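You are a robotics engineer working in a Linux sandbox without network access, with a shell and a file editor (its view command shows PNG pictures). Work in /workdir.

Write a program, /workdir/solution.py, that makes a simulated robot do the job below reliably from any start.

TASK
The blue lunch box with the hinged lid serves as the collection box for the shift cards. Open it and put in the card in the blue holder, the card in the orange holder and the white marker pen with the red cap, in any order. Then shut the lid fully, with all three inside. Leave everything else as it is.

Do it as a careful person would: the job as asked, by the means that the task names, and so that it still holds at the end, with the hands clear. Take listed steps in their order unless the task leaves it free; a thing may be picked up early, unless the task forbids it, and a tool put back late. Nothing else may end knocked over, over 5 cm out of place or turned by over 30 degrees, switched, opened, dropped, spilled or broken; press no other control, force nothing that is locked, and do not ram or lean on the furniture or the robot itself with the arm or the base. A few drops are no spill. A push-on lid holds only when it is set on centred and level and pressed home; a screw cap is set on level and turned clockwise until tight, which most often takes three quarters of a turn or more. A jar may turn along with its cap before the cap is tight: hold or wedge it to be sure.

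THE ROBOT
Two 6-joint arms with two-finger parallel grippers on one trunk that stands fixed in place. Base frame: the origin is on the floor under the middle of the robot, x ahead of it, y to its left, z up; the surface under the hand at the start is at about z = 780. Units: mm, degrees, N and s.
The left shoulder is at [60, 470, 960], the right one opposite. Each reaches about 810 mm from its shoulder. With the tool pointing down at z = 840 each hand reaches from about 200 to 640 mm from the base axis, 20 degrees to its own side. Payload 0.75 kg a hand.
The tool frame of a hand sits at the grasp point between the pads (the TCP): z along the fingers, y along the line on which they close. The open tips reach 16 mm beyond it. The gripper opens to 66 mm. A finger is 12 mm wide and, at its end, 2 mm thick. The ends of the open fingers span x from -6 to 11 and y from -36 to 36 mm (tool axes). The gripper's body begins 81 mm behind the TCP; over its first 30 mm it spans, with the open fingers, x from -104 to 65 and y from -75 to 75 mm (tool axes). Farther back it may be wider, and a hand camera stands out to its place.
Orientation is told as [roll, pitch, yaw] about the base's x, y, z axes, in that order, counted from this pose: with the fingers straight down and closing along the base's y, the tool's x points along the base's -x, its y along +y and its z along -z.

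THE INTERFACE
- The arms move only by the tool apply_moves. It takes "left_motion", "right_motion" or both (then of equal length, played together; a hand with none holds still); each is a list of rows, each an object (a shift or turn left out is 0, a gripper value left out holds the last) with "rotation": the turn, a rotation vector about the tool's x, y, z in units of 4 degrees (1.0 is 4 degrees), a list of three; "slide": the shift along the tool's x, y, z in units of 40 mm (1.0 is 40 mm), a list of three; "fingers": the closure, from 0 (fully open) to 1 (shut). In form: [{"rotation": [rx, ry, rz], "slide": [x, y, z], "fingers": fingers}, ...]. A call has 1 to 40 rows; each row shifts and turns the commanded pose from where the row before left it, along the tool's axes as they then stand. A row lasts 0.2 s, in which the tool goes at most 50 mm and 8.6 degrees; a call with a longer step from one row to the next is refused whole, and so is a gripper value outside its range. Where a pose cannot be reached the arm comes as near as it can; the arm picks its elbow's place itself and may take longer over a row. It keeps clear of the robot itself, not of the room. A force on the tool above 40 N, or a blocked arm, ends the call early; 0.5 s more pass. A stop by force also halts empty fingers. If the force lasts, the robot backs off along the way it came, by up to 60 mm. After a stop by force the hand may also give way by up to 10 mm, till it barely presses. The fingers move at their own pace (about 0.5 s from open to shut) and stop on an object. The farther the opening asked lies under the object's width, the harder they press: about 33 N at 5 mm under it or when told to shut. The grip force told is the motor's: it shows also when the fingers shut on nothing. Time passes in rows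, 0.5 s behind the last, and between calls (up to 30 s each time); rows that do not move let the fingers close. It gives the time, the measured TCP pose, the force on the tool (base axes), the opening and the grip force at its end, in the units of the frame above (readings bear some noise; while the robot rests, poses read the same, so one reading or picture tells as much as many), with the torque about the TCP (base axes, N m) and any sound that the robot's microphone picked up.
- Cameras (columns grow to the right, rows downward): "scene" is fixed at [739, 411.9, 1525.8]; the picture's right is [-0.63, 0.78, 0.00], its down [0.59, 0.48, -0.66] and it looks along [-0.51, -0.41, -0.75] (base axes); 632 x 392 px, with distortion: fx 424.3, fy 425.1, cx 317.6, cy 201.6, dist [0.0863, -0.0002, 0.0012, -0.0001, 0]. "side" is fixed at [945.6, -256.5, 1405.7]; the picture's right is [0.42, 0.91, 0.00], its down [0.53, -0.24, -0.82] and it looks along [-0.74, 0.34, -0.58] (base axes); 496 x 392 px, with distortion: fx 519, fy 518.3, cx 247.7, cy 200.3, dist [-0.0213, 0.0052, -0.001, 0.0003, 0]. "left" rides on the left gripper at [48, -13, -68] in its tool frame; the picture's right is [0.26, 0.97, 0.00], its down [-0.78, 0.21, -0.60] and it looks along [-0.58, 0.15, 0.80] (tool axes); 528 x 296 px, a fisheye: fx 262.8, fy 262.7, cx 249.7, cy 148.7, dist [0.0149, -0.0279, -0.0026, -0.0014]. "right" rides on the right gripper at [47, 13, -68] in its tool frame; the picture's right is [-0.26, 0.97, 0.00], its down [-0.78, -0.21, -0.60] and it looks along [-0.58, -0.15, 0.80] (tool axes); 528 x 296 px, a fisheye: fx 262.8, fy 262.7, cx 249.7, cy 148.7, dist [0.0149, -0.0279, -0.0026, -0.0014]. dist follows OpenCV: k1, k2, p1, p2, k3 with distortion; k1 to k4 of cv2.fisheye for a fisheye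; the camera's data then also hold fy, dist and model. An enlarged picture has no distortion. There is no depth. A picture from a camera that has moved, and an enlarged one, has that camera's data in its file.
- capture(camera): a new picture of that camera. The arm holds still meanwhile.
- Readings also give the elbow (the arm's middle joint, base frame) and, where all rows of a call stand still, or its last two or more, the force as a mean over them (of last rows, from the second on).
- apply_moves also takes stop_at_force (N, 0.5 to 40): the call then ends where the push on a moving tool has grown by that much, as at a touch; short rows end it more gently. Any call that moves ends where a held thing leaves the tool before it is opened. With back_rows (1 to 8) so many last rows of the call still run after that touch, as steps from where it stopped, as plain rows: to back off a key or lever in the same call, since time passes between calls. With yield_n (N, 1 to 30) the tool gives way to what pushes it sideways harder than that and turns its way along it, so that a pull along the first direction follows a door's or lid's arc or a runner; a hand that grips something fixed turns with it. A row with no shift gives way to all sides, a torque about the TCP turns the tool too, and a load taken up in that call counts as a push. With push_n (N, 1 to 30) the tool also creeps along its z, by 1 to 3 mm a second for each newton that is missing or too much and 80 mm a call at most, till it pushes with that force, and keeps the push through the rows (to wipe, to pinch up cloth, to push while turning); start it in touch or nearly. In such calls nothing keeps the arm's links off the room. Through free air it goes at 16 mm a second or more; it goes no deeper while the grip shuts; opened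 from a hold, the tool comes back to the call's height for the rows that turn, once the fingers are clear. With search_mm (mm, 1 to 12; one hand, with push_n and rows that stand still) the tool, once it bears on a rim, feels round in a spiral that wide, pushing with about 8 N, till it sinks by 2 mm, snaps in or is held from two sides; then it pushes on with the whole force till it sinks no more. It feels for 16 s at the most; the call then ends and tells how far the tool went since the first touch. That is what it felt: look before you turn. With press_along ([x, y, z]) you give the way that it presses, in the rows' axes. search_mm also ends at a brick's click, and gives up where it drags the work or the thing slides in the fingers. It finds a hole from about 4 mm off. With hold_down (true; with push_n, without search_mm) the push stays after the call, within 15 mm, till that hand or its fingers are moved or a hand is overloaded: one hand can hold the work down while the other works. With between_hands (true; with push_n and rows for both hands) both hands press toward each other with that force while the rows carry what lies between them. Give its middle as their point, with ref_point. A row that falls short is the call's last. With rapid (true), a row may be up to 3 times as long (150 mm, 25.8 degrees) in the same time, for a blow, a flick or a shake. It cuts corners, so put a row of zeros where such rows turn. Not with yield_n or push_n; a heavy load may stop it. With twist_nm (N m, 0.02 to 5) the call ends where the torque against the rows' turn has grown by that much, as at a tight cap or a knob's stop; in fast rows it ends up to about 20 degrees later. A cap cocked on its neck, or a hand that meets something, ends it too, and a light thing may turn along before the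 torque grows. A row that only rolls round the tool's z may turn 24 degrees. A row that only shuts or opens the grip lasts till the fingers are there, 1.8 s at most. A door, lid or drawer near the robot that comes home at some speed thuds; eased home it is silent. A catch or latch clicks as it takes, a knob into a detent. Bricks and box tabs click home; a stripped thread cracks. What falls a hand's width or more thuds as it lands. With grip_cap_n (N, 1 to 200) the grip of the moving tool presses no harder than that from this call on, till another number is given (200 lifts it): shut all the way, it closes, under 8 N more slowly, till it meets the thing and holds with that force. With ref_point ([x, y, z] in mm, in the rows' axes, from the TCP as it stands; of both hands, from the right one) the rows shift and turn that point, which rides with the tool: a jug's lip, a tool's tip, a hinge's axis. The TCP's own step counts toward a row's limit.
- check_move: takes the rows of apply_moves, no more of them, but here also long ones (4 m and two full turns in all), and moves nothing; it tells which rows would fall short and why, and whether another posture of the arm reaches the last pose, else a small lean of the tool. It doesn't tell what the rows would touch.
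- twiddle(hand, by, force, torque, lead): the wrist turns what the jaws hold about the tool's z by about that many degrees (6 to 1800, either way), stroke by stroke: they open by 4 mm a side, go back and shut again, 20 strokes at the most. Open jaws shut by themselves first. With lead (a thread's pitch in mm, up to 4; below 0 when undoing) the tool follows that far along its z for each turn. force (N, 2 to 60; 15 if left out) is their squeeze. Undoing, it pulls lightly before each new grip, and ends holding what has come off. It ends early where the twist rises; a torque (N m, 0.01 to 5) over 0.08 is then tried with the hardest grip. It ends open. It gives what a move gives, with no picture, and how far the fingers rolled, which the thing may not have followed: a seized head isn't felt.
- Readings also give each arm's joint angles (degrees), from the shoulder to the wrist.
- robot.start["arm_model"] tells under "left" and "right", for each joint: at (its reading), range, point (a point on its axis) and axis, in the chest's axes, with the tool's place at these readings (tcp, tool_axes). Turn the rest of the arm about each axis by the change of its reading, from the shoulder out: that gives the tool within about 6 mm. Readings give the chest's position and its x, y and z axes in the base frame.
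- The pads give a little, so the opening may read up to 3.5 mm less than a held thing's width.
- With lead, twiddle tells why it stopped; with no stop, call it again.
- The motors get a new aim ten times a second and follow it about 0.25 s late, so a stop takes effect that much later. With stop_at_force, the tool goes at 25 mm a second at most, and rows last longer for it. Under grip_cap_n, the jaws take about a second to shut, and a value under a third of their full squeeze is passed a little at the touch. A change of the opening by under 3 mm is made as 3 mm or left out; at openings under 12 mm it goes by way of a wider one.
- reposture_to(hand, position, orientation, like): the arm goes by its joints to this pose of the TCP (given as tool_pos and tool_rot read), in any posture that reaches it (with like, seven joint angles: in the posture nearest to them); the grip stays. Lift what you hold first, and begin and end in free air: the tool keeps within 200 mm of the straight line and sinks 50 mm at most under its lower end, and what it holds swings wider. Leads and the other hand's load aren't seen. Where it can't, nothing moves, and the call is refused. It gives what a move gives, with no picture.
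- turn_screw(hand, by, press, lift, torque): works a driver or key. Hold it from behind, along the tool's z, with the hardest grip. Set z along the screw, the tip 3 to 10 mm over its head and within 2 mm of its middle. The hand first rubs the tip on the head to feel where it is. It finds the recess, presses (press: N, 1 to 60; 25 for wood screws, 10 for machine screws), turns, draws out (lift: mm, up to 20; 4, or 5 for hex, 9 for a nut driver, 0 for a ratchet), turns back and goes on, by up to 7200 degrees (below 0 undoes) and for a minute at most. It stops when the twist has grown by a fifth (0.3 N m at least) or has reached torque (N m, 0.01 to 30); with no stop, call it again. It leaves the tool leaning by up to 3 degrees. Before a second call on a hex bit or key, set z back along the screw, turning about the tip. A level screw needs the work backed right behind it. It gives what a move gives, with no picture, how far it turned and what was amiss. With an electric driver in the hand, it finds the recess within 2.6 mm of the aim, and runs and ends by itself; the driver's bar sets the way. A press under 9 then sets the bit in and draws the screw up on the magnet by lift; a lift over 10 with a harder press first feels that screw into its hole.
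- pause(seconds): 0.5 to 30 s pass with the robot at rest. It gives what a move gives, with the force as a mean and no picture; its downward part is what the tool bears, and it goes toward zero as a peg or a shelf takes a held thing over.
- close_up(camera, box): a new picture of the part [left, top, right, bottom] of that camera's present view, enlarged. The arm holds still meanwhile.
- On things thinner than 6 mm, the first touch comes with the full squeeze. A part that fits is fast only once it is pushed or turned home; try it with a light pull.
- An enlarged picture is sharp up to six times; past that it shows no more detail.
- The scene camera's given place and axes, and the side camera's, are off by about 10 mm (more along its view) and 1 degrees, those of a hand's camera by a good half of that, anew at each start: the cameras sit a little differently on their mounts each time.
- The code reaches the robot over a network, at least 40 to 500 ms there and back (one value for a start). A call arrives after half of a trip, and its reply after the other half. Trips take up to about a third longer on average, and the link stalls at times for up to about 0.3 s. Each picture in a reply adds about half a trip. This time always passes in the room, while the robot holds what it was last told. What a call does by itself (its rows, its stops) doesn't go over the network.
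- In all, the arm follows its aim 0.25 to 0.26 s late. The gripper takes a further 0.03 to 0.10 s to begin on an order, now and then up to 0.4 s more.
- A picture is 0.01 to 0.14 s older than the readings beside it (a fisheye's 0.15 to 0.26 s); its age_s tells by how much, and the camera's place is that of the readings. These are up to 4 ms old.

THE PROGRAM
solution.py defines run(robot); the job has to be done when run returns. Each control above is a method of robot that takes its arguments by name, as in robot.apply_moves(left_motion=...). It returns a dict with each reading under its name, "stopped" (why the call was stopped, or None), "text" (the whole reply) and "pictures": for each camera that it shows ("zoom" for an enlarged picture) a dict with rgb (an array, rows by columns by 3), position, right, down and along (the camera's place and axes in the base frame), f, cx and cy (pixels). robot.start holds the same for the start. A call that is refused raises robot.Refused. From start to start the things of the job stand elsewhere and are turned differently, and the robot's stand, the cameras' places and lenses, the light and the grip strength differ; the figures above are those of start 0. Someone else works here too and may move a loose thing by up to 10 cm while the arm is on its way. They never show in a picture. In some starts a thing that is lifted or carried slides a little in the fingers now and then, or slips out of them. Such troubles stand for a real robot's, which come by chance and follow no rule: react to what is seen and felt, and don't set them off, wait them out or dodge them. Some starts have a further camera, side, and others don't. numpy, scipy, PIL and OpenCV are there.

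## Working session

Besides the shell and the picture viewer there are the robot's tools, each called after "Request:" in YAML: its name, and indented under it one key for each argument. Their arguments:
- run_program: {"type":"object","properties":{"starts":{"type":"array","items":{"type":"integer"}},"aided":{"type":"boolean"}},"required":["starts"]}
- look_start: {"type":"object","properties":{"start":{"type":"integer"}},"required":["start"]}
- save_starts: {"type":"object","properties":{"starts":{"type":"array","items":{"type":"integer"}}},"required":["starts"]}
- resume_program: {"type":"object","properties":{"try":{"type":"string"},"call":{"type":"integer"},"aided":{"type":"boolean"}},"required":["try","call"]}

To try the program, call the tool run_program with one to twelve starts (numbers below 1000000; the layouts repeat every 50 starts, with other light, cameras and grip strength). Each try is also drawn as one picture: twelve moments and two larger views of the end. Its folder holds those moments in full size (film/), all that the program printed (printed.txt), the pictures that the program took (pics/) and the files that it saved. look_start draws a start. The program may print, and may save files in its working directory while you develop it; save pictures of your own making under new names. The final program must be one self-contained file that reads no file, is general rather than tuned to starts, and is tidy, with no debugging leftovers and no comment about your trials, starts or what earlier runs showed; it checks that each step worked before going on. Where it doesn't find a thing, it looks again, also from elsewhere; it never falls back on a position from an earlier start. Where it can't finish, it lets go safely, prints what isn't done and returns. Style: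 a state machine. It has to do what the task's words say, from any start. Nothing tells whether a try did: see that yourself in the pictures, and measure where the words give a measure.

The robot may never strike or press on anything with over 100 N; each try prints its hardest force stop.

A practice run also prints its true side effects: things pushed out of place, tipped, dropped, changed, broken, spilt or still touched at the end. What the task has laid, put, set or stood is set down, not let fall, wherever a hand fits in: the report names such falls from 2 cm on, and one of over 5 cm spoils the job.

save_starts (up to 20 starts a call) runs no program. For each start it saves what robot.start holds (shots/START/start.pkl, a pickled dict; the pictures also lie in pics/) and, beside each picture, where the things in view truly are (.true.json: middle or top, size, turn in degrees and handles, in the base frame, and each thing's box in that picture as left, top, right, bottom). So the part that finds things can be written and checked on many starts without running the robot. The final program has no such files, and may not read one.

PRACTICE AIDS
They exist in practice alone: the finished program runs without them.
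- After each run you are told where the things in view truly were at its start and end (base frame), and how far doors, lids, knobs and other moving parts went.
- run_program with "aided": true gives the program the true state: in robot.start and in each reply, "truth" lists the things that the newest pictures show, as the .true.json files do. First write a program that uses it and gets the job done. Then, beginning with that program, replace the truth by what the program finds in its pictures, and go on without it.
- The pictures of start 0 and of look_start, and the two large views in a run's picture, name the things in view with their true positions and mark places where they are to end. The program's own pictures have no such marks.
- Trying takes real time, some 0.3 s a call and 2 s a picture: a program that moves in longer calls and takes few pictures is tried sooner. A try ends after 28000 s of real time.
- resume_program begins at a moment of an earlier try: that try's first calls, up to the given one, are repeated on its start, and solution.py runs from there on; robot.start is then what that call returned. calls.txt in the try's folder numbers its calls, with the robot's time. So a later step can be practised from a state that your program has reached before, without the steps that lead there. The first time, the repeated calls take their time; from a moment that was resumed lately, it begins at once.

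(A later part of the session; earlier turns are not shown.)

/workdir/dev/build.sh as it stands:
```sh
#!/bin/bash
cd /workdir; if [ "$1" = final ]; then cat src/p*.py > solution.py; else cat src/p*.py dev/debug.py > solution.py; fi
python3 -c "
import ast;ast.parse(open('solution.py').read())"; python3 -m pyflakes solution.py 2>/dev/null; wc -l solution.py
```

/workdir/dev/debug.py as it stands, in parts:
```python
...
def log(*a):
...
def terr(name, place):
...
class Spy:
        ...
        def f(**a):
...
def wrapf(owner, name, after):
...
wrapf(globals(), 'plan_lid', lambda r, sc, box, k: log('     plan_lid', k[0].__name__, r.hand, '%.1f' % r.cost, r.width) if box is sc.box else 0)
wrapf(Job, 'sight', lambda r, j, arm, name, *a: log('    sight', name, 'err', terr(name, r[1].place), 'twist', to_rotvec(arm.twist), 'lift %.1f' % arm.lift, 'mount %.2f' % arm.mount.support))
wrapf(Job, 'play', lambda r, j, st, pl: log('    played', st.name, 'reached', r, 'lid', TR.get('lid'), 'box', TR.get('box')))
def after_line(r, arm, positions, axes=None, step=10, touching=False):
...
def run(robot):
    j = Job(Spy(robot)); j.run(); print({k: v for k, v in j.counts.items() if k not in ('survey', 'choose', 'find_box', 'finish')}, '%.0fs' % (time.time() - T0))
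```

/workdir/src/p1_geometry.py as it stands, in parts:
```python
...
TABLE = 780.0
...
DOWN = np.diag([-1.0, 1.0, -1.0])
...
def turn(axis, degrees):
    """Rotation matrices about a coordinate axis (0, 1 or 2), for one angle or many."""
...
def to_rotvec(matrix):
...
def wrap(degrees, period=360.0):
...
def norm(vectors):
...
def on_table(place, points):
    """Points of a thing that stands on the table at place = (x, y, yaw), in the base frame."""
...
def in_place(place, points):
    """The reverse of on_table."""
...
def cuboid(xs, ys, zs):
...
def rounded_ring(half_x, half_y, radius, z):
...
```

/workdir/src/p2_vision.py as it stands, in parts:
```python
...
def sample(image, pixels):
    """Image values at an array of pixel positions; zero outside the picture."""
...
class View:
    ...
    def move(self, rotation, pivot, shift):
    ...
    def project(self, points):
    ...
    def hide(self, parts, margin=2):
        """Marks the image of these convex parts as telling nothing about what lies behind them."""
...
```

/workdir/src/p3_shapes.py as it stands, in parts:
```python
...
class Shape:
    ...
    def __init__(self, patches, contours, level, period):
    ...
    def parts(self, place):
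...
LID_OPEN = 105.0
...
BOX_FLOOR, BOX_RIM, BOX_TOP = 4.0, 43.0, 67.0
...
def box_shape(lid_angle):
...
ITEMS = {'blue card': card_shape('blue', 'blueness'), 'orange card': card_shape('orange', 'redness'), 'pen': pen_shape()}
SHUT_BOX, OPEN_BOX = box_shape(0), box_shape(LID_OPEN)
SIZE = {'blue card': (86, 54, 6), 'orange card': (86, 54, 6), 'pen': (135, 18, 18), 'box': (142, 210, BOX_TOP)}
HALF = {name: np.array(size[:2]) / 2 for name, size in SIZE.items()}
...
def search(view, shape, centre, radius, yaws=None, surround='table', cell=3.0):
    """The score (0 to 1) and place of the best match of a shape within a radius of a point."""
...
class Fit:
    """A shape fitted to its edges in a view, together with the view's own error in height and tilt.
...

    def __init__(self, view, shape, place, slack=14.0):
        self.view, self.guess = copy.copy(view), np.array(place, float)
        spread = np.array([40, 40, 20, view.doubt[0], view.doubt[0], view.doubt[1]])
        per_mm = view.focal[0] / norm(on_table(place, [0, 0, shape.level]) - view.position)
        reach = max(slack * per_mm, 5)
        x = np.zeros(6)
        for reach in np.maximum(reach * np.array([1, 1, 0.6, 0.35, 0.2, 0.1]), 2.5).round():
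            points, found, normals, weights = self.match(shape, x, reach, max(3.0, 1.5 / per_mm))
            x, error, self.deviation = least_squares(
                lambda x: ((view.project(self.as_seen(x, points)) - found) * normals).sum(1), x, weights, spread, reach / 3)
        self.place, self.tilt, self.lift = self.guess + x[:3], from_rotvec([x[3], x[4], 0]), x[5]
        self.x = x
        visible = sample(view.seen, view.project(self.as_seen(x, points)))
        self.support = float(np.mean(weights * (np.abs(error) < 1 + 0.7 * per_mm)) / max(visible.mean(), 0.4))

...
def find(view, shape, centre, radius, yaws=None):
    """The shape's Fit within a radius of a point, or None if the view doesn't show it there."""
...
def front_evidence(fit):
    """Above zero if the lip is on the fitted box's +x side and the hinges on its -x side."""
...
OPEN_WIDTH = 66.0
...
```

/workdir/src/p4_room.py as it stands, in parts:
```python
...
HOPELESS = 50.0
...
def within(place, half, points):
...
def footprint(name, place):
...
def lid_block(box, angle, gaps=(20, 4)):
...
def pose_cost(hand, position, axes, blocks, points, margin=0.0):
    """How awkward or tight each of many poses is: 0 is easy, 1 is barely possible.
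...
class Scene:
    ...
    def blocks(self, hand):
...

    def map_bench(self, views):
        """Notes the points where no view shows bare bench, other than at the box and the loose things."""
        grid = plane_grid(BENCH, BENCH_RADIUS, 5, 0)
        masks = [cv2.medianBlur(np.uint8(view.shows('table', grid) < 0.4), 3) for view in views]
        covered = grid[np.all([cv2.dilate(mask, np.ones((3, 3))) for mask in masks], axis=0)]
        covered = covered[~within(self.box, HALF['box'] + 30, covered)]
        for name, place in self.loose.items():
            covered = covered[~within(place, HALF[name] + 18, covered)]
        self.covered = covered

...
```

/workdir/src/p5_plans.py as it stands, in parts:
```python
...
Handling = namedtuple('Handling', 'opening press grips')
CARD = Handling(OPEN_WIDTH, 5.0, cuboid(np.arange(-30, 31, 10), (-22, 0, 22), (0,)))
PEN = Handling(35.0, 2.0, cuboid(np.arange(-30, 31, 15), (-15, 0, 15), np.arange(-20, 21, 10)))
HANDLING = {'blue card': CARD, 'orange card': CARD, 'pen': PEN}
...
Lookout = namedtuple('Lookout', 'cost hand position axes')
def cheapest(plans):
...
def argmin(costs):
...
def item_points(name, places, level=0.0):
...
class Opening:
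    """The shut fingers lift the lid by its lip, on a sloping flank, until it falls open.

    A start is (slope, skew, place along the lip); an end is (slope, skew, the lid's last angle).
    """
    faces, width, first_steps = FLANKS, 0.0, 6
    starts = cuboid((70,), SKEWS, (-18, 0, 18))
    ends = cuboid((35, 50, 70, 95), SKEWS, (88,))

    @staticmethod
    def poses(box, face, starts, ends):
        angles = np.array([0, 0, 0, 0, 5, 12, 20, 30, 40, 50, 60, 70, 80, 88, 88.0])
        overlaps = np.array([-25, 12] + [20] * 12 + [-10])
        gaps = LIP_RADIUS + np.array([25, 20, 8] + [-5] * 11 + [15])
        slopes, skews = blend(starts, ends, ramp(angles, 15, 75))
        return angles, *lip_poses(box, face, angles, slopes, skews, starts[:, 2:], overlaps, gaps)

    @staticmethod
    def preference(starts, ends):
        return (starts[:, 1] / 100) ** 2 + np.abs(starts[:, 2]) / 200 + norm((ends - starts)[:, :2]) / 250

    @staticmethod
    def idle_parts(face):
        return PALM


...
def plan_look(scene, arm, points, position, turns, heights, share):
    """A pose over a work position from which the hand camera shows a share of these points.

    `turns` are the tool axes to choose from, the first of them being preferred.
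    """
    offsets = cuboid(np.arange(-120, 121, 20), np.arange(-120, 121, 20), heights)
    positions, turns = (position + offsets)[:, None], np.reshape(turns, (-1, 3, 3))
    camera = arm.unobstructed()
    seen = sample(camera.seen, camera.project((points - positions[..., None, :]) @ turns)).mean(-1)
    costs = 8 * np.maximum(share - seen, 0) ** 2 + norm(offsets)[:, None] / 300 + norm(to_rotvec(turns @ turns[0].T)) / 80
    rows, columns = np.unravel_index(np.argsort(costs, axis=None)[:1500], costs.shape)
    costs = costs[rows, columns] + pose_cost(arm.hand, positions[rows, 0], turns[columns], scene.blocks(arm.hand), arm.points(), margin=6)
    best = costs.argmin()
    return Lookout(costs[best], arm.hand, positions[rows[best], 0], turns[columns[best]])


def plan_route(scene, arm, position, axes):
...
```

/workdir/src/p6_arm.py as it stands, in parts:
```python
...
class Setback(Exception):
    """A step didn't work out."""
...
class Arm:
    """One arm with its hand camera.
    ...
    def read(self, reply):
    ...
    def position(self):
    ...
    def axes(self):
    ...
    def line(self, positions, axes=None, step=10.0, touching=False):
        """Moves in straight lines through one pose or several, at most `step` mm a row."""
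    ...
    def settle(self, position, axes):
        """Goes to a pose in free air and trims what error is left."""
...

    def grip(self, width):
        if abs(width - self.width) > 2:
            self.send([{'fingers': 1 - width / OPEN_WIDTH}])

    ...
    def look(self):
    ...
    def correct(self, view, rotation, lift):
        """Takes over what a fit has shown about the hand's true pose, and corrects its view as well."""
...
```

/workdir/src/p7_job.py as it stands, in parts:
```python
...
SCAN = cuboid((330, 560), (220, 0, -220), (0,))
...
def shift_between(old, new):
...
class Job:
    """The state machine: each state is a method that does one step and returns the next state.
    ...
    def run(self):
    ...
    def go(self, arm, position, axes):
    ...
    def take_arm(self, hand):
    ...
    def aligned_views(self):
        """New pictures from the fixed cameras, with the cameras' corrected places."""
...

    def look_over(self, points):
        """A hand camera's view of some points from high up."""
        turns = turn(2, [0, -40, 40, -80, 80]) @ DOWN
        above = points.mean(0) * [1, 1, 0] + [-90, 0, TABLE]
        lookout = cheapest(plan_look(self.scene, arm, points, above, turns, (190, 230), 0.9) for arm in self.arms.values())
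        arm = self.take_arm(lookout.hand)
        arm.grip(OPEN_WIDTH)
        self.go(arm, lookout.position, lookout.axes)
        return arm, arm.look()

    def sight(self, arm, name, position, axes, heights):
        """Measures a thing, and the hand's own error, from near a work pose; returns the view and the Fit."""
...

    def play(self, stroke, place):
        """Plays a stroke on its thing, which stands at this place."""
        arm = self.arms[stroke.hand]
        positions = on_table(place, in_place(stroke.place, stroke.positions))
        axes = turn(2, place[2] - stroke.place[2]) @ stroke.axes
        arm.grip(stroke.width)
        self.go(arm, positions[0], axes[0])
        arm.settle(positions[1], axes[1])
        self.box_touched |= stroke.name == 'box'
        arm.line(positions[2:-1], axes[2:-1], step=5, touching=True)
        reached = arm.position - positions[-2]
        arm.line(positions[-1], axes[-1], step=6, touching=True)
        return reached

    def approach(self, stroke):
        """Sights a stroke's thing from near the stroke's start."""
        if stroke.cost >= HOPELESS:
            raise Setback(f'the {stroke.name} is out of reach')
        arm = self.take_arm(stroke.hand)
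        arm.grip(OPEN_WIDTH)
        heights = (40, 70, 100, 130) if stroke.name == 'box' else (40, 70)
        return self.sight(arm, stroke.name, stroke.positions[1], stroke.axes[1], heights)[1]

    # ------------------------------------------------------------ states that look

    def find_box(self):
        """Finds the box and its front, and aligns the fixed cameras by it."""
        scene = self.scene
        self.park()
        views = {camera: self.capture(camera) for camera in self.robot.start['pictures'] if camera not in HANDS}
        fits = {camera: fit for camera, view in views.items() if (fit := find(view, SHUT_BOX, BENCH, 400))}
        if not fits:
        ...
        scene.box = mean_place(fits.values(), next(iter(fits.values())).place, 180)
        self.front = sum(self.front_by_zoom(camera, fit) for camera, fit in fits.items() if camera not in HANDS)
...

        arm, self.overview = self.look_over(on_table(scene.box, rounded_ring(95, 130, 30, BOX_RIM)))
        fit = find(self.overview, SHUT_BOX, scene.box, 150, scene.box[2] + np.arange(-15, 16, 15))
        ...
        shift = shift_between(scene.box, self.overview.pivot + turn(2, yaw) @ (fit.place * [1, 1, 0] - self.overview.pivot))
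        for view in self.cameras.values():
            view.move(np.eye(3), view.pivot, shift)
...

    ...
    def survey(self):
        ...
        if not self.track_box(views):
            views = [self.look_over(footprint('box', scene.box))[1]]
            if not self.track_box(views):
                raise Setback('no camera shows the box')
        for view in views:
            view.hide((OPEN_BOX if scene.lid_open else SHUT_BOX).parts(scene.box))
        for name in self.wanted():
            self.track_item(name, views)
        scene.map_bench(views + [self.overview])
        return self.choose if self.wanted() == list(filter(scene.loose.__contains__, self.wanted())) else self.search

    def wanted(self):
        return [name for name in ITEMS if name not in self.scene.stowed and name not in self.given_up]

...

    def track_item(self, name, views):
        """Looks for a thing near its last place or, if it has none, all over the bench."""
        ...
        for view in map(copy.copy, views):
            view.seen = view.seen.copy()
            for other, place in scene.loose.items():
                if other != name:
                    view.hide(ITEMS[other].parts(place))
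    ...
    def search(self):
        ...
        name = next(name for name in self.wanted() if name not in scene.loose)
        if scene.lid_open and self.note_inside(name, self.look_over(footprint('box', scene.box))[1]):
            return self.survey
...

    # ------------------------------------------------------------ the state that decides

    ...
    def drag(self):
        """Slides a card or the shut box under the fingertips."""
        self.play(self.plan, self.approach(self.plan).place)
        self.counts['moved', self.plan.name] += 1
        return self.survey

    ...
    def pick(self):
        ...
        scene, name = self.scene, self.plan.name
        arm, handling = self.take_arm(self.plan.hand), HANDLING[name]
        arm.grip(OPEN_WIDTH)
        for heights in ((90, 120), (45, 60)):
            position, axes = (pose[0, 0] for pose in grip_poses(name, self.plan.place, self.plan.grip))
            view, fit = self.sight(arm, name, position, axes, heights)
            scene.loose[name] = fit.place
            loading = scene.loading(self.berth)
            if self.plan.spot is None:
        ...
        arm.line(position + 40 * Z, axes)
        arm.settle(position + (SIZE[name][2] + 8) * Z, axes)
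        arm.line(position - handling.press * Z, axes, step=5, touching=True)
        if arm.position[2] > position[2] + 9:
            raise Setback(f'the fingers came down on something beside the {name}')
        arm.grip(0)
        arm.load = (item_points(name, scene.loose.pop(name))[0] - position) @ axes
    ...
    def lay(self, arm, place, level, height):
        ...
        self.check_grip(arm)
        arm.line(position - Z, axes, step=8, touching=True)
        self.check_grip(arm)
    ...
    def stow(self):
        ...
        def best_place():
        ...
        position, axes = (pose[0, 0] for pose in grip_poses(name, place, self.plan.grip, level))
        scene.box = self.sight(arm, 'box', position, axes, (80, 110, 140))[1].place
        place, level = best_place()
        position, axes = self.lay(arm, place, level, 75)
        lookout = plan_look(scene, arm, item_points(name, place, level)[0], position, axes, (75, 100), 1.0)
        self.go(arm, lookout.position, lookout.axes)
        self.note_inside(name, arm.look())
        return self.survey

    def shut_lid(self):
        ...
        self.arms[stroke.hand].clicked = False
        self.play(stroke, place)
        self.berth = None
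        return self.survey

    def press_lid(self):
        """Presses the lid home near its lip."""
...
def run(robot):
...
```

View /workdir/tmp/a.png

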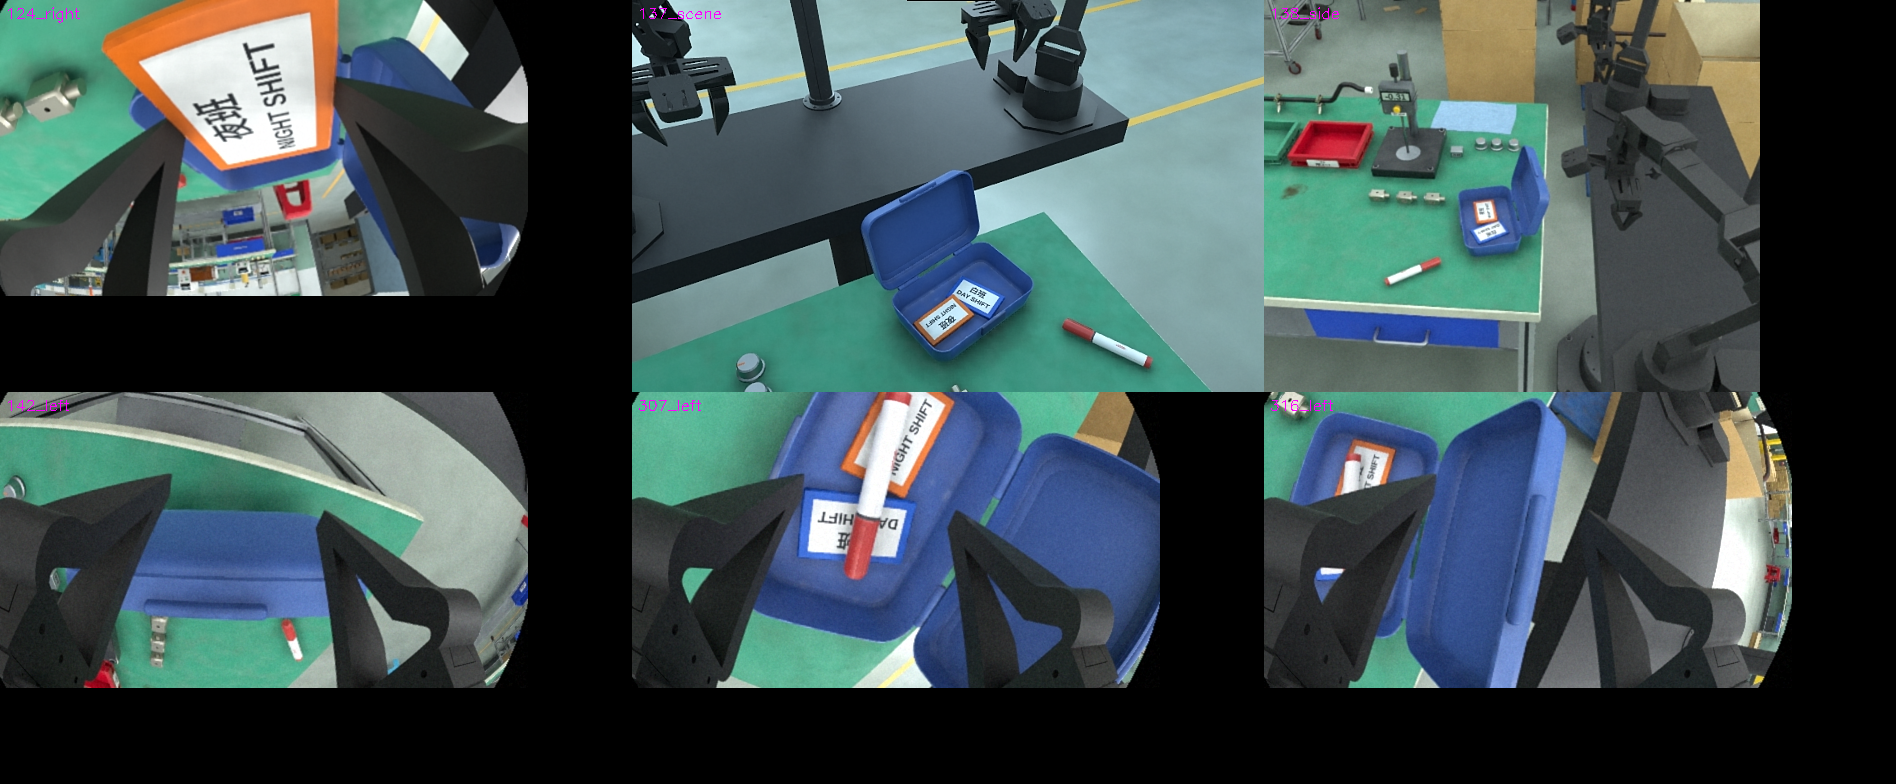

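```bash
cd /workdir; python3 - <<'EOF'
def sub(p,old,new,cnt=1):
    s=open(p).read(); assert s.count(old)>=1,(p,old); open(p,'w').write(s.replace(old,new))
def between(p,a,b,new):
    s=open(p).read(); i=s.index(a); j=s.index(b,i); open(p,'w').write(s[:i]+new+s[j:])

p='src/p3_shapes.py'
sub(p,"def __init__(self, view, shape, place, slack=14.0):","def __init__(self, view, shape, place, slack=14.0, doubt=(40, 40, 20)):")
sub(p,"np.array([40, 40, 20, view.doubt[0],","np.array([*doubt, view.doubt[0],")

p='src/p4_room.py'
sub(p,"""    @staticmethod
    def outside(""","""    def hides(self, eyes, points):
        \"\"\"Whether the lines of sight cross this block, taken as a flat plate.\"\"\"
        eyes, points = (eyes - self.centre) @ self.axes, (points - self.centre) @ self.axes
        share = eyes[..., 2] / (eyes[..., 2] - points[..., 2] + 1e-6)
        crossing = eyes + share[..., None] * (points - eyes)
        return (share > 0) & (share < 1) & (np.abs(crossing[..., :2]) < self.half[:2] + 15).all(-1)

    @staticmethod
    def outside(""")
sub(p,"""    def map_bench(""","""    def box_shape(self):
        return OPEN_BOX if self.lid_open else SHUT_BOX

    def map_bench(""")

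p='src/p5_plans.py'
sub(p,"Handling(OPEN_WIDTH, 5.0,","Handling(OPEN_WIDTH, 2.5,")
sub(p,"Handling(35.0, 2.0,","Handling(35.0, -1.5,")
sub(p,"""    seen = sample(camera.seen, camera.project((points - positions[..., None, :]) @ turns)).mean(-1)
    costs = 8 * np.maximum(share - seen, 0) ** 2 + norm(offsets)[:, None] / 300 + norm(to_rotvec(turns @ turns[0].T)) / 80
    rows, columns = np.unravel_index(np.argsort(costs, axis=None)[:1500], costs.shape)
    costs = costs[rows, columns] + pose_cost(arm.hand, positions[rows, 0], turns[columns], scene.blocks(arm.hand), arm.points(), margin=6)
    best = costs.argmin()
    return Lookout(costs[best], arm.hand, positions[rows[best], 0], turns[columns[best]])
""","""    seen = sample(camera.seen, camera.project((points - positions[..., None, :]) @ turns))
    if scene.lid_open:
        seen *= ~lid_block(scene.box, LID_OPEN).hides((positions + turns @ camera.position)[..., None, :], points)
    costs = 8 * np.maximum(share - seen.mean(-1), 0) ** 2 + norm(offsets)[:, None] / 300 + norm(to_rotvec(turns @ turns[0].T)) / 80
    costs += pose_cost(arm.hand, positions, turns, scene.blocks(arm.hand), arm.points(), margin=6)
    row, column = argmin(costs)
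    return Lookout(costs[row, column], arm.hand, positions[row, 0], turns[column])
""")

p='src/p6_arm.py'
sub(p,"""    def grip(self, width):""","""    def touch_down(self, position, axes, press):
        \"\"\"Goes down until the fingers bear on something near this position, then leaves only a light push.\"\"\"
        for depth in (5, 10, 14):
            self.line(position - depth * Z, axes, step=5, touching=True)
            error = self.position[2] - position[2]
            if error + depth > 3.2:
                break
        if error > 11:
            raise Setback('the fingers came down on something')
        self.lift -= error
        self.line(position - press * Z, axes, touching=True)

    def grip(self, width):""")

p='src/p7_job.py'
between(p,"    def look_over(","    def play(",'''    def look_from(self, lookout):
        if lookout.cost >= HOPELESS:
            raise Setback('there is no place from which to look')
        arm = self.take_arm(lookout.hand)
        self.go(arm, lookout.position, lookout.axes)
        return arm.look()

    def lookout_over(self, points):
        """Where one of the hand cameras can see these points from high up."""
        turns = [turn(2, yaw) @ turn(1, tilt) @ DOWN for tilt in (0, -25, 25) for yaw in (0, -45, 45, -90, 90, -135, 135)]
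        above = points.mean(0) * [1, 1, 0] + [-50, 0, TABLE]
        return cheapest(plan_look(self.scene, arm, points, above, turns, (180, 220), 0.9) for arm in self.arms.values())

    def sight_item(self, arm, name, position, axes, heights):
        """Measures a loose thing, and the hand's own error, from near a work pose; returns the view."""
        scene, place = self.scene, self.scene.loose[name]
        view = self.look_from(plan_look(scene, arm, item_points(name, place)[0], position, axes, heights, 0.95))
        view.hide(scene.box_shape().parts(scene.box))
        fit = find(view, ITEMS[name], place, 35, place[2] + np.arange(-18, 19, 6))
        if fit is None or fit.support < 0.3:
            self.ruled_out[name].append(scene.loose.pop(name))
            raise Setback(f'the {name} is not where it was')
        arm.correct(view, fit.tilt, fit.lift)
        scene.loose[name] = fit.place
        return view

    def sight_box(self, arm, position, axes, heights):
        """Measures the box, and the hand's own error, from near a work pose; returns a Fit, or None if it is poor."""
        scene = self.scene
        turns = [axes] + [axes @ turn(axis, angle) for axis in (0, 1) for angle in (-20, 20)]
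        rim = on_table(scene.box, rounded_ring(76, 112, 30, BOX_RIM))
        view = self.look_from(plan_look(scene, arm, rim, position, turns, heights, 0.8))
        fit = Fit(view, scene.box_shape(), scene.box, slack=26, doubt=(12, 12, 5))
        if fit.support < 0.45 or norm(shift_between(scene.box, fit.place)) > 30 or abs(fit.place[2] - scene.box[2]) > 9:
            return None
        self.adopt(arm, view, fit)
        return fit

    def adopt(self, arm, view, fit):
        """Corrects a hand by its Fit of the box, whose yaw the fixed cameras know better."""
        yaw = turn(2, wrap(self.scene.box[2] - fit.place[2], 180))
        arm.correct(view, yaw @ fit.tilt, fit.lift)
        fit.place = (view.pivot + yaw @ (fit.place * [1, 1, 0] - view.pivot)) * [1, 1, 0] + self.scene.box * Z

''')
between(p,"    def approach(","    # ------------------------------------------------------------ states that look",'''    def approach(self, stroke):
        """Sights the box from near the start of a stroke on it."""
        if stroke.cost >= HOPELESS:
            raise Setback('the box is out of reach')
        fit = self.sight_box(self.arms[stroke.hand], stroke.positions[1], stroke.axes[1], (40, 70, 100, 130))
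        if fit is None:
            raise Setback('the box is not where it was')
        return fit

''')
between(p,"        arm, self.overview = self.look_over(","        for view in self.cameras.values():",'''        lookout = self.lookout_over(on_table(scene.box, rounded_ring(95, 130, 30, BOX_RIM)))
        self.overview = self.look_from(lookout)
        fit = find(self.overview, SHUT_BOX, scene.box, 150, scene.box[2] + np.arange(-15, 16, 15))
        if fit is None or fit.support < 0.45:
            raise Setback('the hand camera does not show the box')
        self.front += front_evidence(fit)
        self.adopt(self.arms[lookout.hand], self.overview, fit)
        shift = shift_between(scene.box, fit.place)
''')
sub(p,"views = [self.look_over(footprint('box', scene.box))[1]]","views = [self.look_from(self.lookout_over(footprint('box', scene.box)[::7]))]")
between(p,"        for view in views:\n            view.hide((OPEN_BOX","    def wanted(",'''        for name in self.wanted():
            if not self.track_item(name, views) and name not in scene.loose:
                self.note_inside(name, views)
        scene.map_bench(views + [self.overview])
        return self.choose if set(self.wanted()) <= set(scene.loose) else self.search

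''')
sub(p,"""            view.seen = view.seen.copy()
""","""            view.seen = view.seen.copy()
            view.hide(scene.box_shape().parts(scene.box))
""")
between(p,"        if scene.lid_open and self.note_inside(name, self.look_over","    # ------------------------------------------------------------ the state that decides",'''        areas = [on_table(centre, rounded_ring(110, 130, 60, 0)) for centre in SCAN]
        if scene.lid_open:
            areas.insert(0, on_table(scene.box, cuboid((-45, 0, 45), (-80, -40, 0, 40, 80), (BOX_FLOOR,))))
        for area in areas:
            lookout = self.lookout_over(area)
            if lookout.cost < HOPELESS:
                views = [self.look_from(lookout)]
                if self.track_item(name, views) or self.note_inside(name, views):
                    return self.survey
        self.ruled_out[name].clear()
        self.counts['not found', name] += 1
        if self.counts['not found', name] > 1:
            self.given_up.add(name)
        return self.survey

    def note_inside(self, name, views):
        """Whether a view shows a thing in the open box; if so, it counts as stowed."""
        scene = self.scene
        for view in map(copy.copy, views if scene.lid_open else []):
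            view.move(np.eye(3), view.pivot, -(BOX_FLOOR + 3) * Z)
            score, place = search(view, ITEMS[name], scene.box, 85, surround='anything')
            if score > 0.43 and within(scene.box, HALF['box'] - 15, on_table(place, np.zeros(3))):
                scene.stowed[name] = in_place(scene.box, on_table(place, np.zeros(3)))
                return True
        return False

''')
sub(p,"""        self.play(self.plan, self.approach(self.plan).place)
        self.counts['moved', self.plan.name] += 1
""","""        stroke = self.plan
        if stroke.name == 'box':
            self.play(stroke, self.approach(stroke).place)
        else:
            self.sight_item(self.arms[stroke.hand], stroke.name, stroke.positions[1], stroke.axes[1], (40, 70))
            self.play(stroke, self.scene.loose[stroke.name])
        self.counts['moved', stroke.name] += 1
""")
sub(p,"""        arm, handling = self.take_arm(self.plan.hand), HANDLING[name]
        arm.grip(OPEN_WIDTH)
""","""        arm, handling = self.arms[self.plan.hand], HANDLING[name]
""")
sub(p,"""            view, fit = self.sight(arm, name, position, axes, heights)
            scene.loose[name] = fit.place
""","""            view = self.sight_item(arm, name, position, axes, heights)
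""")
sub(p,"""        arm.settle(position + (SIZE[name][2] + 8) * Z, axes)
        arm.line(position - handling.press * Z, axes, step=5, touching=True)
        if arm.position[2] > position[2] + 9:
            raise Setback(f'the fingers came down on something beside the {name}')
""","""        arm.settle(position + (SIZE[name][2] + 10) * Z, axes)
        arm.touch_down(position, axes, handling.press)
""")
sub(p,"arm.line(position - Z, axes, step=8, touching=True)","arm.line(position + 2 * Z, axes, step=6, touching=True)")
sub(p,"""        scene.box = self.sight(arm, 'box', position, axes, (80, 110, 140))[1].place
        place, level = best_place()
""","""        fit = self.sight_box(arm, position, axes, (80, 110, 140))
        if fit is not None:
            scene.box = fit.place
        elif self.box_has_moved():
            raise Setback('the box is not where it was')
        place, level = best_place()
""")
sub(p,"""        lookout = plan_look(scene, arm, item_points(name, place, level)[0], position, axes, (75, 100), 1.0)
        self.go(arm, lookout.position, lookout.axes)
        self.note_inside(name, arm.look())
""","""        lookout = plan_look(scene, arm, item_points(name, place, level)[0], position, axes, (75, 100), 1.0)
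        self.note_inside(name, [self.look_from(lookout)])
""")
sub(p,"""    def track_item(""","""    def box_has_moved(self):
        shape = self.scene.box_shape()
        fits = [Fit(view, shape, self.scene.box, slack=8, doubt=(8, 8, 3)) for view in self.aligned_views()]
        return not any(fit.support > 0.35 and norm(fit.x[:2]) < 12 for fit in fits)

    def track_item(""")
sub(p,"""        self.play(stroke, place)
        self.berth = None
        return self.survey

    def press_lid""","""        self.play(stroke, place)
        self.latched, self.berth = self.arms[stroke.hand].clicked, None
        return self.survey

    def press_lid""")

p='dev/debug.py'
between(p,"wrapf(Job, 'sight',","wrapf(Job, 'play'",'''DUMP = []
_look = Arm.look
def look2(arm):
    v = _look(arm); v.dump = dict(rgb=v.rgb, position=v.position.copy(), axes=v.axes.copy(), pivot=v.pivot.copy(), seen=v.seen.astype(bool), focal=v.focal, centre=v.centre, dist=v.distortion, hand=arm.hand, told=arm.told, twist=arm.twist, lift=arm.lift, truth=copy.deepcopy(TR), load=arm.load is not None, width=arm.width); arm.last = v.dump
    return v
Arm.look = look2
_sb = Job.sight_box
def sight_box2(j, arm, *a):
    prior = j.scene.box.copy(); f = _sb(j, arm, *a); DUMP.append(dict(arm.last, kind='open' if j.scene.lid_open else 'shut', prior=prior, place=None if f is None else f.place, twist2=arm.twist, lift2=arm.lift))
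    log('    sight box', None if f is None else ('sup %.2f' % f.support, 'err', terr('box', f.place), 'dev', f.deviation).__repr__().replace('array', '').replace("'", ''), 'twist', to_rotvec(arm.twist), 'lift %.1f' % arm.lift); return f
Job.sight_box = sight_box2
def after_item(r, j, arm, name, *a):
    DUMP.append(dict(arm.last, kind=name, place=j.scene.loose[name], err=terr(name, j.scene.loose[name]), twist2=arm.twist, lift2=arm.lift))
    log('    sight', name, 'twist', to_rotvec(arm.twist), 'lift %.1f' % arm.lift)
wrapf(Job, 'sight_item', after_item)
wrapf(Job, 'box_has_moved', lambda r, j: log('    box_has_moved', r))
wrapf(Arm, 'touch_down', lambda r, arm, *a: log('    touched: lift %.1f' % arm.lift))
''')
sub(p,"j.run(); print(","j.run(); pickle.dump(DUMP, open('dump.pkl', 'wb')); print(")
EOF
dev/build.sh; cat > dev/show.sh <<'EOF'
#!/bin/bash
grep -v "find F\|lookout\|plan_lid\|choose\|survey$\|gauge\|     front\|grip 0.0" /workdir/runs/$1/log.txt | sed -E 's/ +/ /g; s/\[ /[/g' | cut -c1-${2:-170}
EOF
chmod +x dev/show.sh
```

```text
1824 solution.py
```

Request:
run_program:
  starts: [0,5,20,26]
  aided: true

```text
start 0: the program ran to its end; ended at 446 s after 154 calls; force stops 0; side effects: none; picture: runs/019_start0/film.png
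truly, at the start (base frame, mm): second lunch box lid middle [524.0, 66.0, 847.0], turned to -0.0 degrees (shut 0.0, open 105.0); shift card holder middle [343.0, 211.0, 783.0], turned -168.0 degrees; shift card holder middle [367.0, -190.0, 783.0], turned -82.0 degrees; marker pen middle [287.0, -99.0, 789.0], turned -80.0 degrees; steel hob knob middle [349.0, -292.0, 792.0], turned 176.0 degrees; steel hob knob middle [401.0, -291.0, 792.0], turned -180.0 degrees; lunch box middle [527.0, 66.0, 801.0], turned -90.0 degrees; steel hob knob middle [448.0, -292.0, 792.0], turned -177.0 degrees; height gauge set key middle [650.0, -181.0, 977.0], slid to -0.0 (shut 0.0, open 5.0); height gauge plunger middle [650.0, -210.0, 1004.0], slid to -0.0 (shut 0.0, open 60.0); 20 mm gauge block middle [515.0, -250.0, 790.0], turned -176.0 degrees; drilled valve casting middle [607.0, -79.0, 792.0], turned 180.0 degrees
truly, at the end (base frame, mm): second lunch box lid middle [541.0, 71.0, 847.0], turned to -0.0 degrees (shut 0.0, open 105.0); shift card holder middle [540.0, 89.0, 787.0], turned 145.0 degrees; shift card holder middle [546.0, 92.0, 793.0], turned -19.0 degrees; marker pen middle [526.0, 54.0, 801.0], turned -59.0 degrees; steel hob knob middle [349.0, -292.0, 792.0], turned 176.0 degrees; steel hob knob middle [401.0, -291.0, 792.0], turned -180.0 degrees; steel hob knob middle [448.0, -292.0, 792.0], turned -177.0 degrees; 20 mm gauge block middle [515.0, -250.0, 790.0], turned -176.0 degrees
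truly, parts that move: second lunch box lid turns from 0 (shut) to 105 (open) degrees: -0 at the start, -0 to 105 on the way, -0 at the end; height gauge set key slides from 0 (shut) to 5 (open) mm: -0 at the start, -0 to -0 on the way, -0 at the end; height gauge plunger slides from 0 (shut) to 60 (open) mm: -0 at the start, -0 to -0 on the way, -0 at the end; main bench right drawer slides from 0 (shut) to 320 (open) mm: 0 at the start, 0 to 0 on the way, 0 at the end
Done: both cards and the pen are in the shut box.
{'pick': 4, 'set_down': 1, ('moved', 'orange card'): 1, 'open_lid': 1, 'stow': 3, 'shut_lid': 1} 308s

start 5: the program ran to its end; ended at 449 s after 155 calls; force stops 0; side effects: none; picture: runs/019_start5/film.png
truly, at the start (base frame, mm): second lunch box lid middle [363.0, 4.0, 847.0], turned to -0.0 degrees (shut 0.0, open 105.0); shift card holder middle [425.0, 184.0, 783.0], turned 107.0 degrees; shift card holder middle [339.0, -174.0, 783.0], turned -123.0 degrees; marker pen middle [247.0, -39.0, 789.0], turned -86.0 degrees; lunch box middle [360.0, 5.0, 801.0], turned 82.0 degrees; steel hob knob middle [299.0, -292.0, 792.0], turned 176.0 degrees; height gauge set key middle [600.0, -181.0, 977.0], slid to -0.0 (shut 0.0, open 5.0); height gauge plunger middle [600.0, -210.0, 1004.0], slid to -0.0 (shut 0.0, open 60.0); steel hob knob middle [351.0, -291.0, 792.0], turned -180.0 degrees; drilled valve casting middle [499.0, -38.0, 792.0], turned 180.0 degrees; steel hob knob middle [398.0, -292.0, 792.0], turned -177.0 degrees; 20 mm gauge block middle [465.0, -250.0, 790.0], turned -176.0 degrees; drilled valve casting middle [574.0, -39.0, 792.0], turned 180.0 degrees
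truly, at the end (base frame, mm): second lunch box lid middle [344.0, 19.0, 847.0], turned to -0.0 degrees (shut 0.0, open 105.0); shift card holder middle [363.0, 73.0, 787.0], turned -31.0 degrees; lunch box top [341.0, 20.0, 784.0], turned 78.0 degrees; shift card holder middle [329.0, 11.0, 787.0], turned 174.0 degrees; marker pen middle [336.0, 24.0, 799.0], turned -111.0 degrees; steel hob knob middle [299.0, -292.0, 792.0], turned 176.0 degrees; steel hob knob middle [351.0, -291.0, 792.0], turned -180.0 degrees; steel hob knob middle [398.0, -292.0, 792.0], turned -177.0 degrees; lunch box middle [341.0, 20.0, 801.0], turned 78.0 degrees; 20 mm gauge block middle [465.0, -250.0, 790.0], turned -176.0 degrees; height gauge plunger middle [600.0, -210.0, 1004.0], slid to -0.0 (shut 0.0, open 60.0); cotton rag middle [437.0, -452.0, 781.0], its own corners [[571.0, -364.0, 781.0], [314.0, -359.0, 782.0], [307.0, -531.0, 781.0], [563.0, -536.0, 781.0]], 100% lying open; height gauge set key middle [600.0, -181.0, 977.0], slid to -0.0 (shut 0.0, open 5.0)
truly, parts that move: second lunch box lid turns from 0 (shut) to 105 (open) degrees: -0 at the start, -0 to 105 on the way, -0 at the end; height gauge set key slides from 0 (shut) to 5 (open) mm: -0 at the start, -0 to -0 on the way, -0 at the end; height gauge plunger slides from 0 (shut) to 60 (open) mm: -0 at the start, -0 to -0 on the way, -0 at the end; main bench right drawer slides from 0 (shut) to 320 (open) mm: 0 at the start, 0 to 0 on the way, 0 at the end
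Setback in pick: the pen is not in the fingers
Done: both cards and the pen are in the shut box.
{'pick': 4, 'recover': 1, 'open_lid': 1, 'stow': 3, 'shut_lid': 1} 354s

start 20: the program ran to its end; ended at 647 s after 216 calls; force stops 0; side effects: none; picture: runs/019_start20/film.png
truly, at the start (base frame, mm): second lunch box lid middle [440.0, 59.0, 847.0], turned to -0.0 degrees (shut 0.0, open 105.0); shift card holder middle [676.0, 215.0, 783.0], turned 92.0 degrees; shift card holder middle [528.0, -91.0, 783.0], turned -11.0 degrees; marker pen middle [343.0, -96.0, 789.0], turned -42.0 degrees; lunch box middle [440.0, 57.0, 801.0], turned 170.0 degrees; height gauge set key middle [600.0, -181.0, 977.0], slid to -0.0 (shut 0.0, open 5.0); height gauge plunger middle [600.0, -210.0, 1004.0], slid to -0.0 (shut 0.0, open 60.0); steel hob knob middle [299.0, -292.0, 792.0], turned 176.0 degrees; steel hob knob middle [351.0, -291.0, 792.0], turned -180.0 degrees; steel hob knob middle [398.0, -292.0, 792.0], turned -177.0 degrees; 20 mm gauge block middle [465.0, -250.0, 790.0], turned -176.0 degrees
truly, at the end (base frame, mm): second lunch box lid middle [446.0, 52.0, 847.0], turned to -0.0 degrees (shut 0.0, open 105.0); shift card holder middle [725.0, 194.0, 783.0], turned 88.0 degrees; shift card holder middle [443.0, 37.0, 787.0], turned -104.0 degrees; marker pen middle [450.0, 54.0, 798.0], turned -28.0 degrees; steel hob knob middle [299.0, -292.0, 792.0], turned 176.0 degrees; steel hob knob middle [351.0, -291.0, 792.0], turned -180.0 degrees; steel hob knob middle [398.0, -292.0, 792.0], turned -177.0 degrees; 20 mm gauge block middle [465.0, -250.0, 790.0], turned -176.0 degrees; cotton rag middle [437.0, -452.0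, 781.0], its own corners [[571.0, -364.0, 781.0], [314.0, -359.0, 782.0], [307.0, -531.0, 781.0], [563.0, -536.0, 781.0]], 100% lying open; height gauge plunger middle [600.0, -210.0, 1004.0], slid to -0.0 (shut 0.0, open 60.0); lunch box middle [445.0, 49.0, 801.0], turned 167.0 degrees; height gauge set key middle [600.0, -181.0, 977.0], slid to -0.0 (shut 0.0, open 5.0)
truly, parts that move: second lunch box lid turns from 0 (shut) to 105 (open) degrees: -0 at the start, -0 to 105 on the way, -0 at the end; height gauge set key slides from 0 (shut) to 5 (open) mm: -0 at the start, -0 to -0 on the way, -0 at the end; height gauge plunger slides from 0 (shut) to 60 (open) mm: -0 at the start, -0 to -0 on the way, -0 at the end; main bench right drawer slides from 0 (shut) to 320 (open) mm: 0 at the start, 0 to 0 on the way, 0 at the end
The blue card is out of reach.
Not done: the blue card is not in the box.
{'drag': 4, ('moved', 'blue card'): 3, 'pick': 4, 'set_down': 2, ('moved', 'pen'): 1, ('moved', 'orange card'): 2, 'open_lid': 1, 'stow': 2, 'shut_lid': 1} 554s

start 26: the program ran to its end; ended at 580 s after 208 calls; force stops 0; side effects: marker was dropped, not set down; marker pen was let fall 8 cm into its place; picture: runs/019_start26/film.png
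truly, at the start (base frame, mm): second lunch box lid middle [499.0, 2.0, 847.0], turned to -0.0 degrees (shut 0.0, open 105.0); shift card holder middle [482.0, 212.0, 783.0], turned 148.0 degrees; shift card holder middle [318.0, -121.0, 783.0], turned 4.0 degrees; marker pen middle [299.0, -7.0, 789.0], turned -59.0 degrees; steel hob knob middle [349.0, -292.0, 792.0], turned 176.0 degrees; steel hob knob middle [401.0, -291.0, 792.0], turned -180.0 degrees; steel hob knob middle [448.0, -292.0, 792.0], turned -177.0 degrees; lunch box middle [496.0, 2.0, 801.0], turned 93.0 degrees; 20 mm gauge block middle [515.0, -250.0, 790.0], turned -176.0 degrees; height gauge plunger middle [650.0, -210.0, 1004.0], slid to -0.0 (shut 0.0, open 60.0); height gauge set key middle [650.0, -181.0, 977.0], slid to -0.0 (shut 0.0, open 5.0)
truly, at the end (base frame, mm): second lunch box lid middle [508.0, 10.0, 847.0], turned to -0.0 degrees (shut 0.0, open 105.0); lunch box top [506.0, 9.0, 784.0], turned 92.0 degrees; shift card holder middle [514.0, -9.0, 793.0], turned -87.0 degrees; marker pen middle [519.0, -19.0, 806.0], turned -76.0 degrees; steel hob knob middle [349.0, -292.0, 792.0], turned 176.0 degrees; steel hob knob middle [401.0, -291.0, 792.0], turned -180.0 degrees; steel hob knob middle [448.0, -292.0, 792.0], turned -177.0 degrees; 20 mm gauge block middle [515.0, -250.0, 790.0], turned -176.0 degrees
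truly, parts that move: second lunch box lid turns from 0 (shut) to 105 (open) degrees: -0 at the start, -0 to 105 on the way, -0 at the end; height gauge plunger slides from 0 (shut) to 60 (open) mm: -0 at the start, -0 to -0 on the way, -0 at the end; height gauge set key slides from 0 (shut) to 5 (open) mm: -0 at the start, -0 to -0 on the way, -0 at the end; main bench right drawer slides from 0 (shut) to 320 (open) mm: 0 at the start, 0 to 0 on the way, 0 at the end
Setback in pick: the right arm stopped: stopped in row 8 (right hand): the held thing left the tool; the commanded pose is now the measured one
Setback in stow: the right arm stopped: stopped in row 14 (right hand): the held thing left the tool; the commanded pose is now the measured one
Setback in drag: the right arm fell short
Done: both cards and the pen are in the shut box.
{'pick': 5, 'set_down': 1, ('moved', 'pen'): 1, 'drag': 2, ('moved', 'box'): 1, 'open_lid': 1, 'stow': 3, 'recover': 3, 'shut_lid': 1} 473s
```

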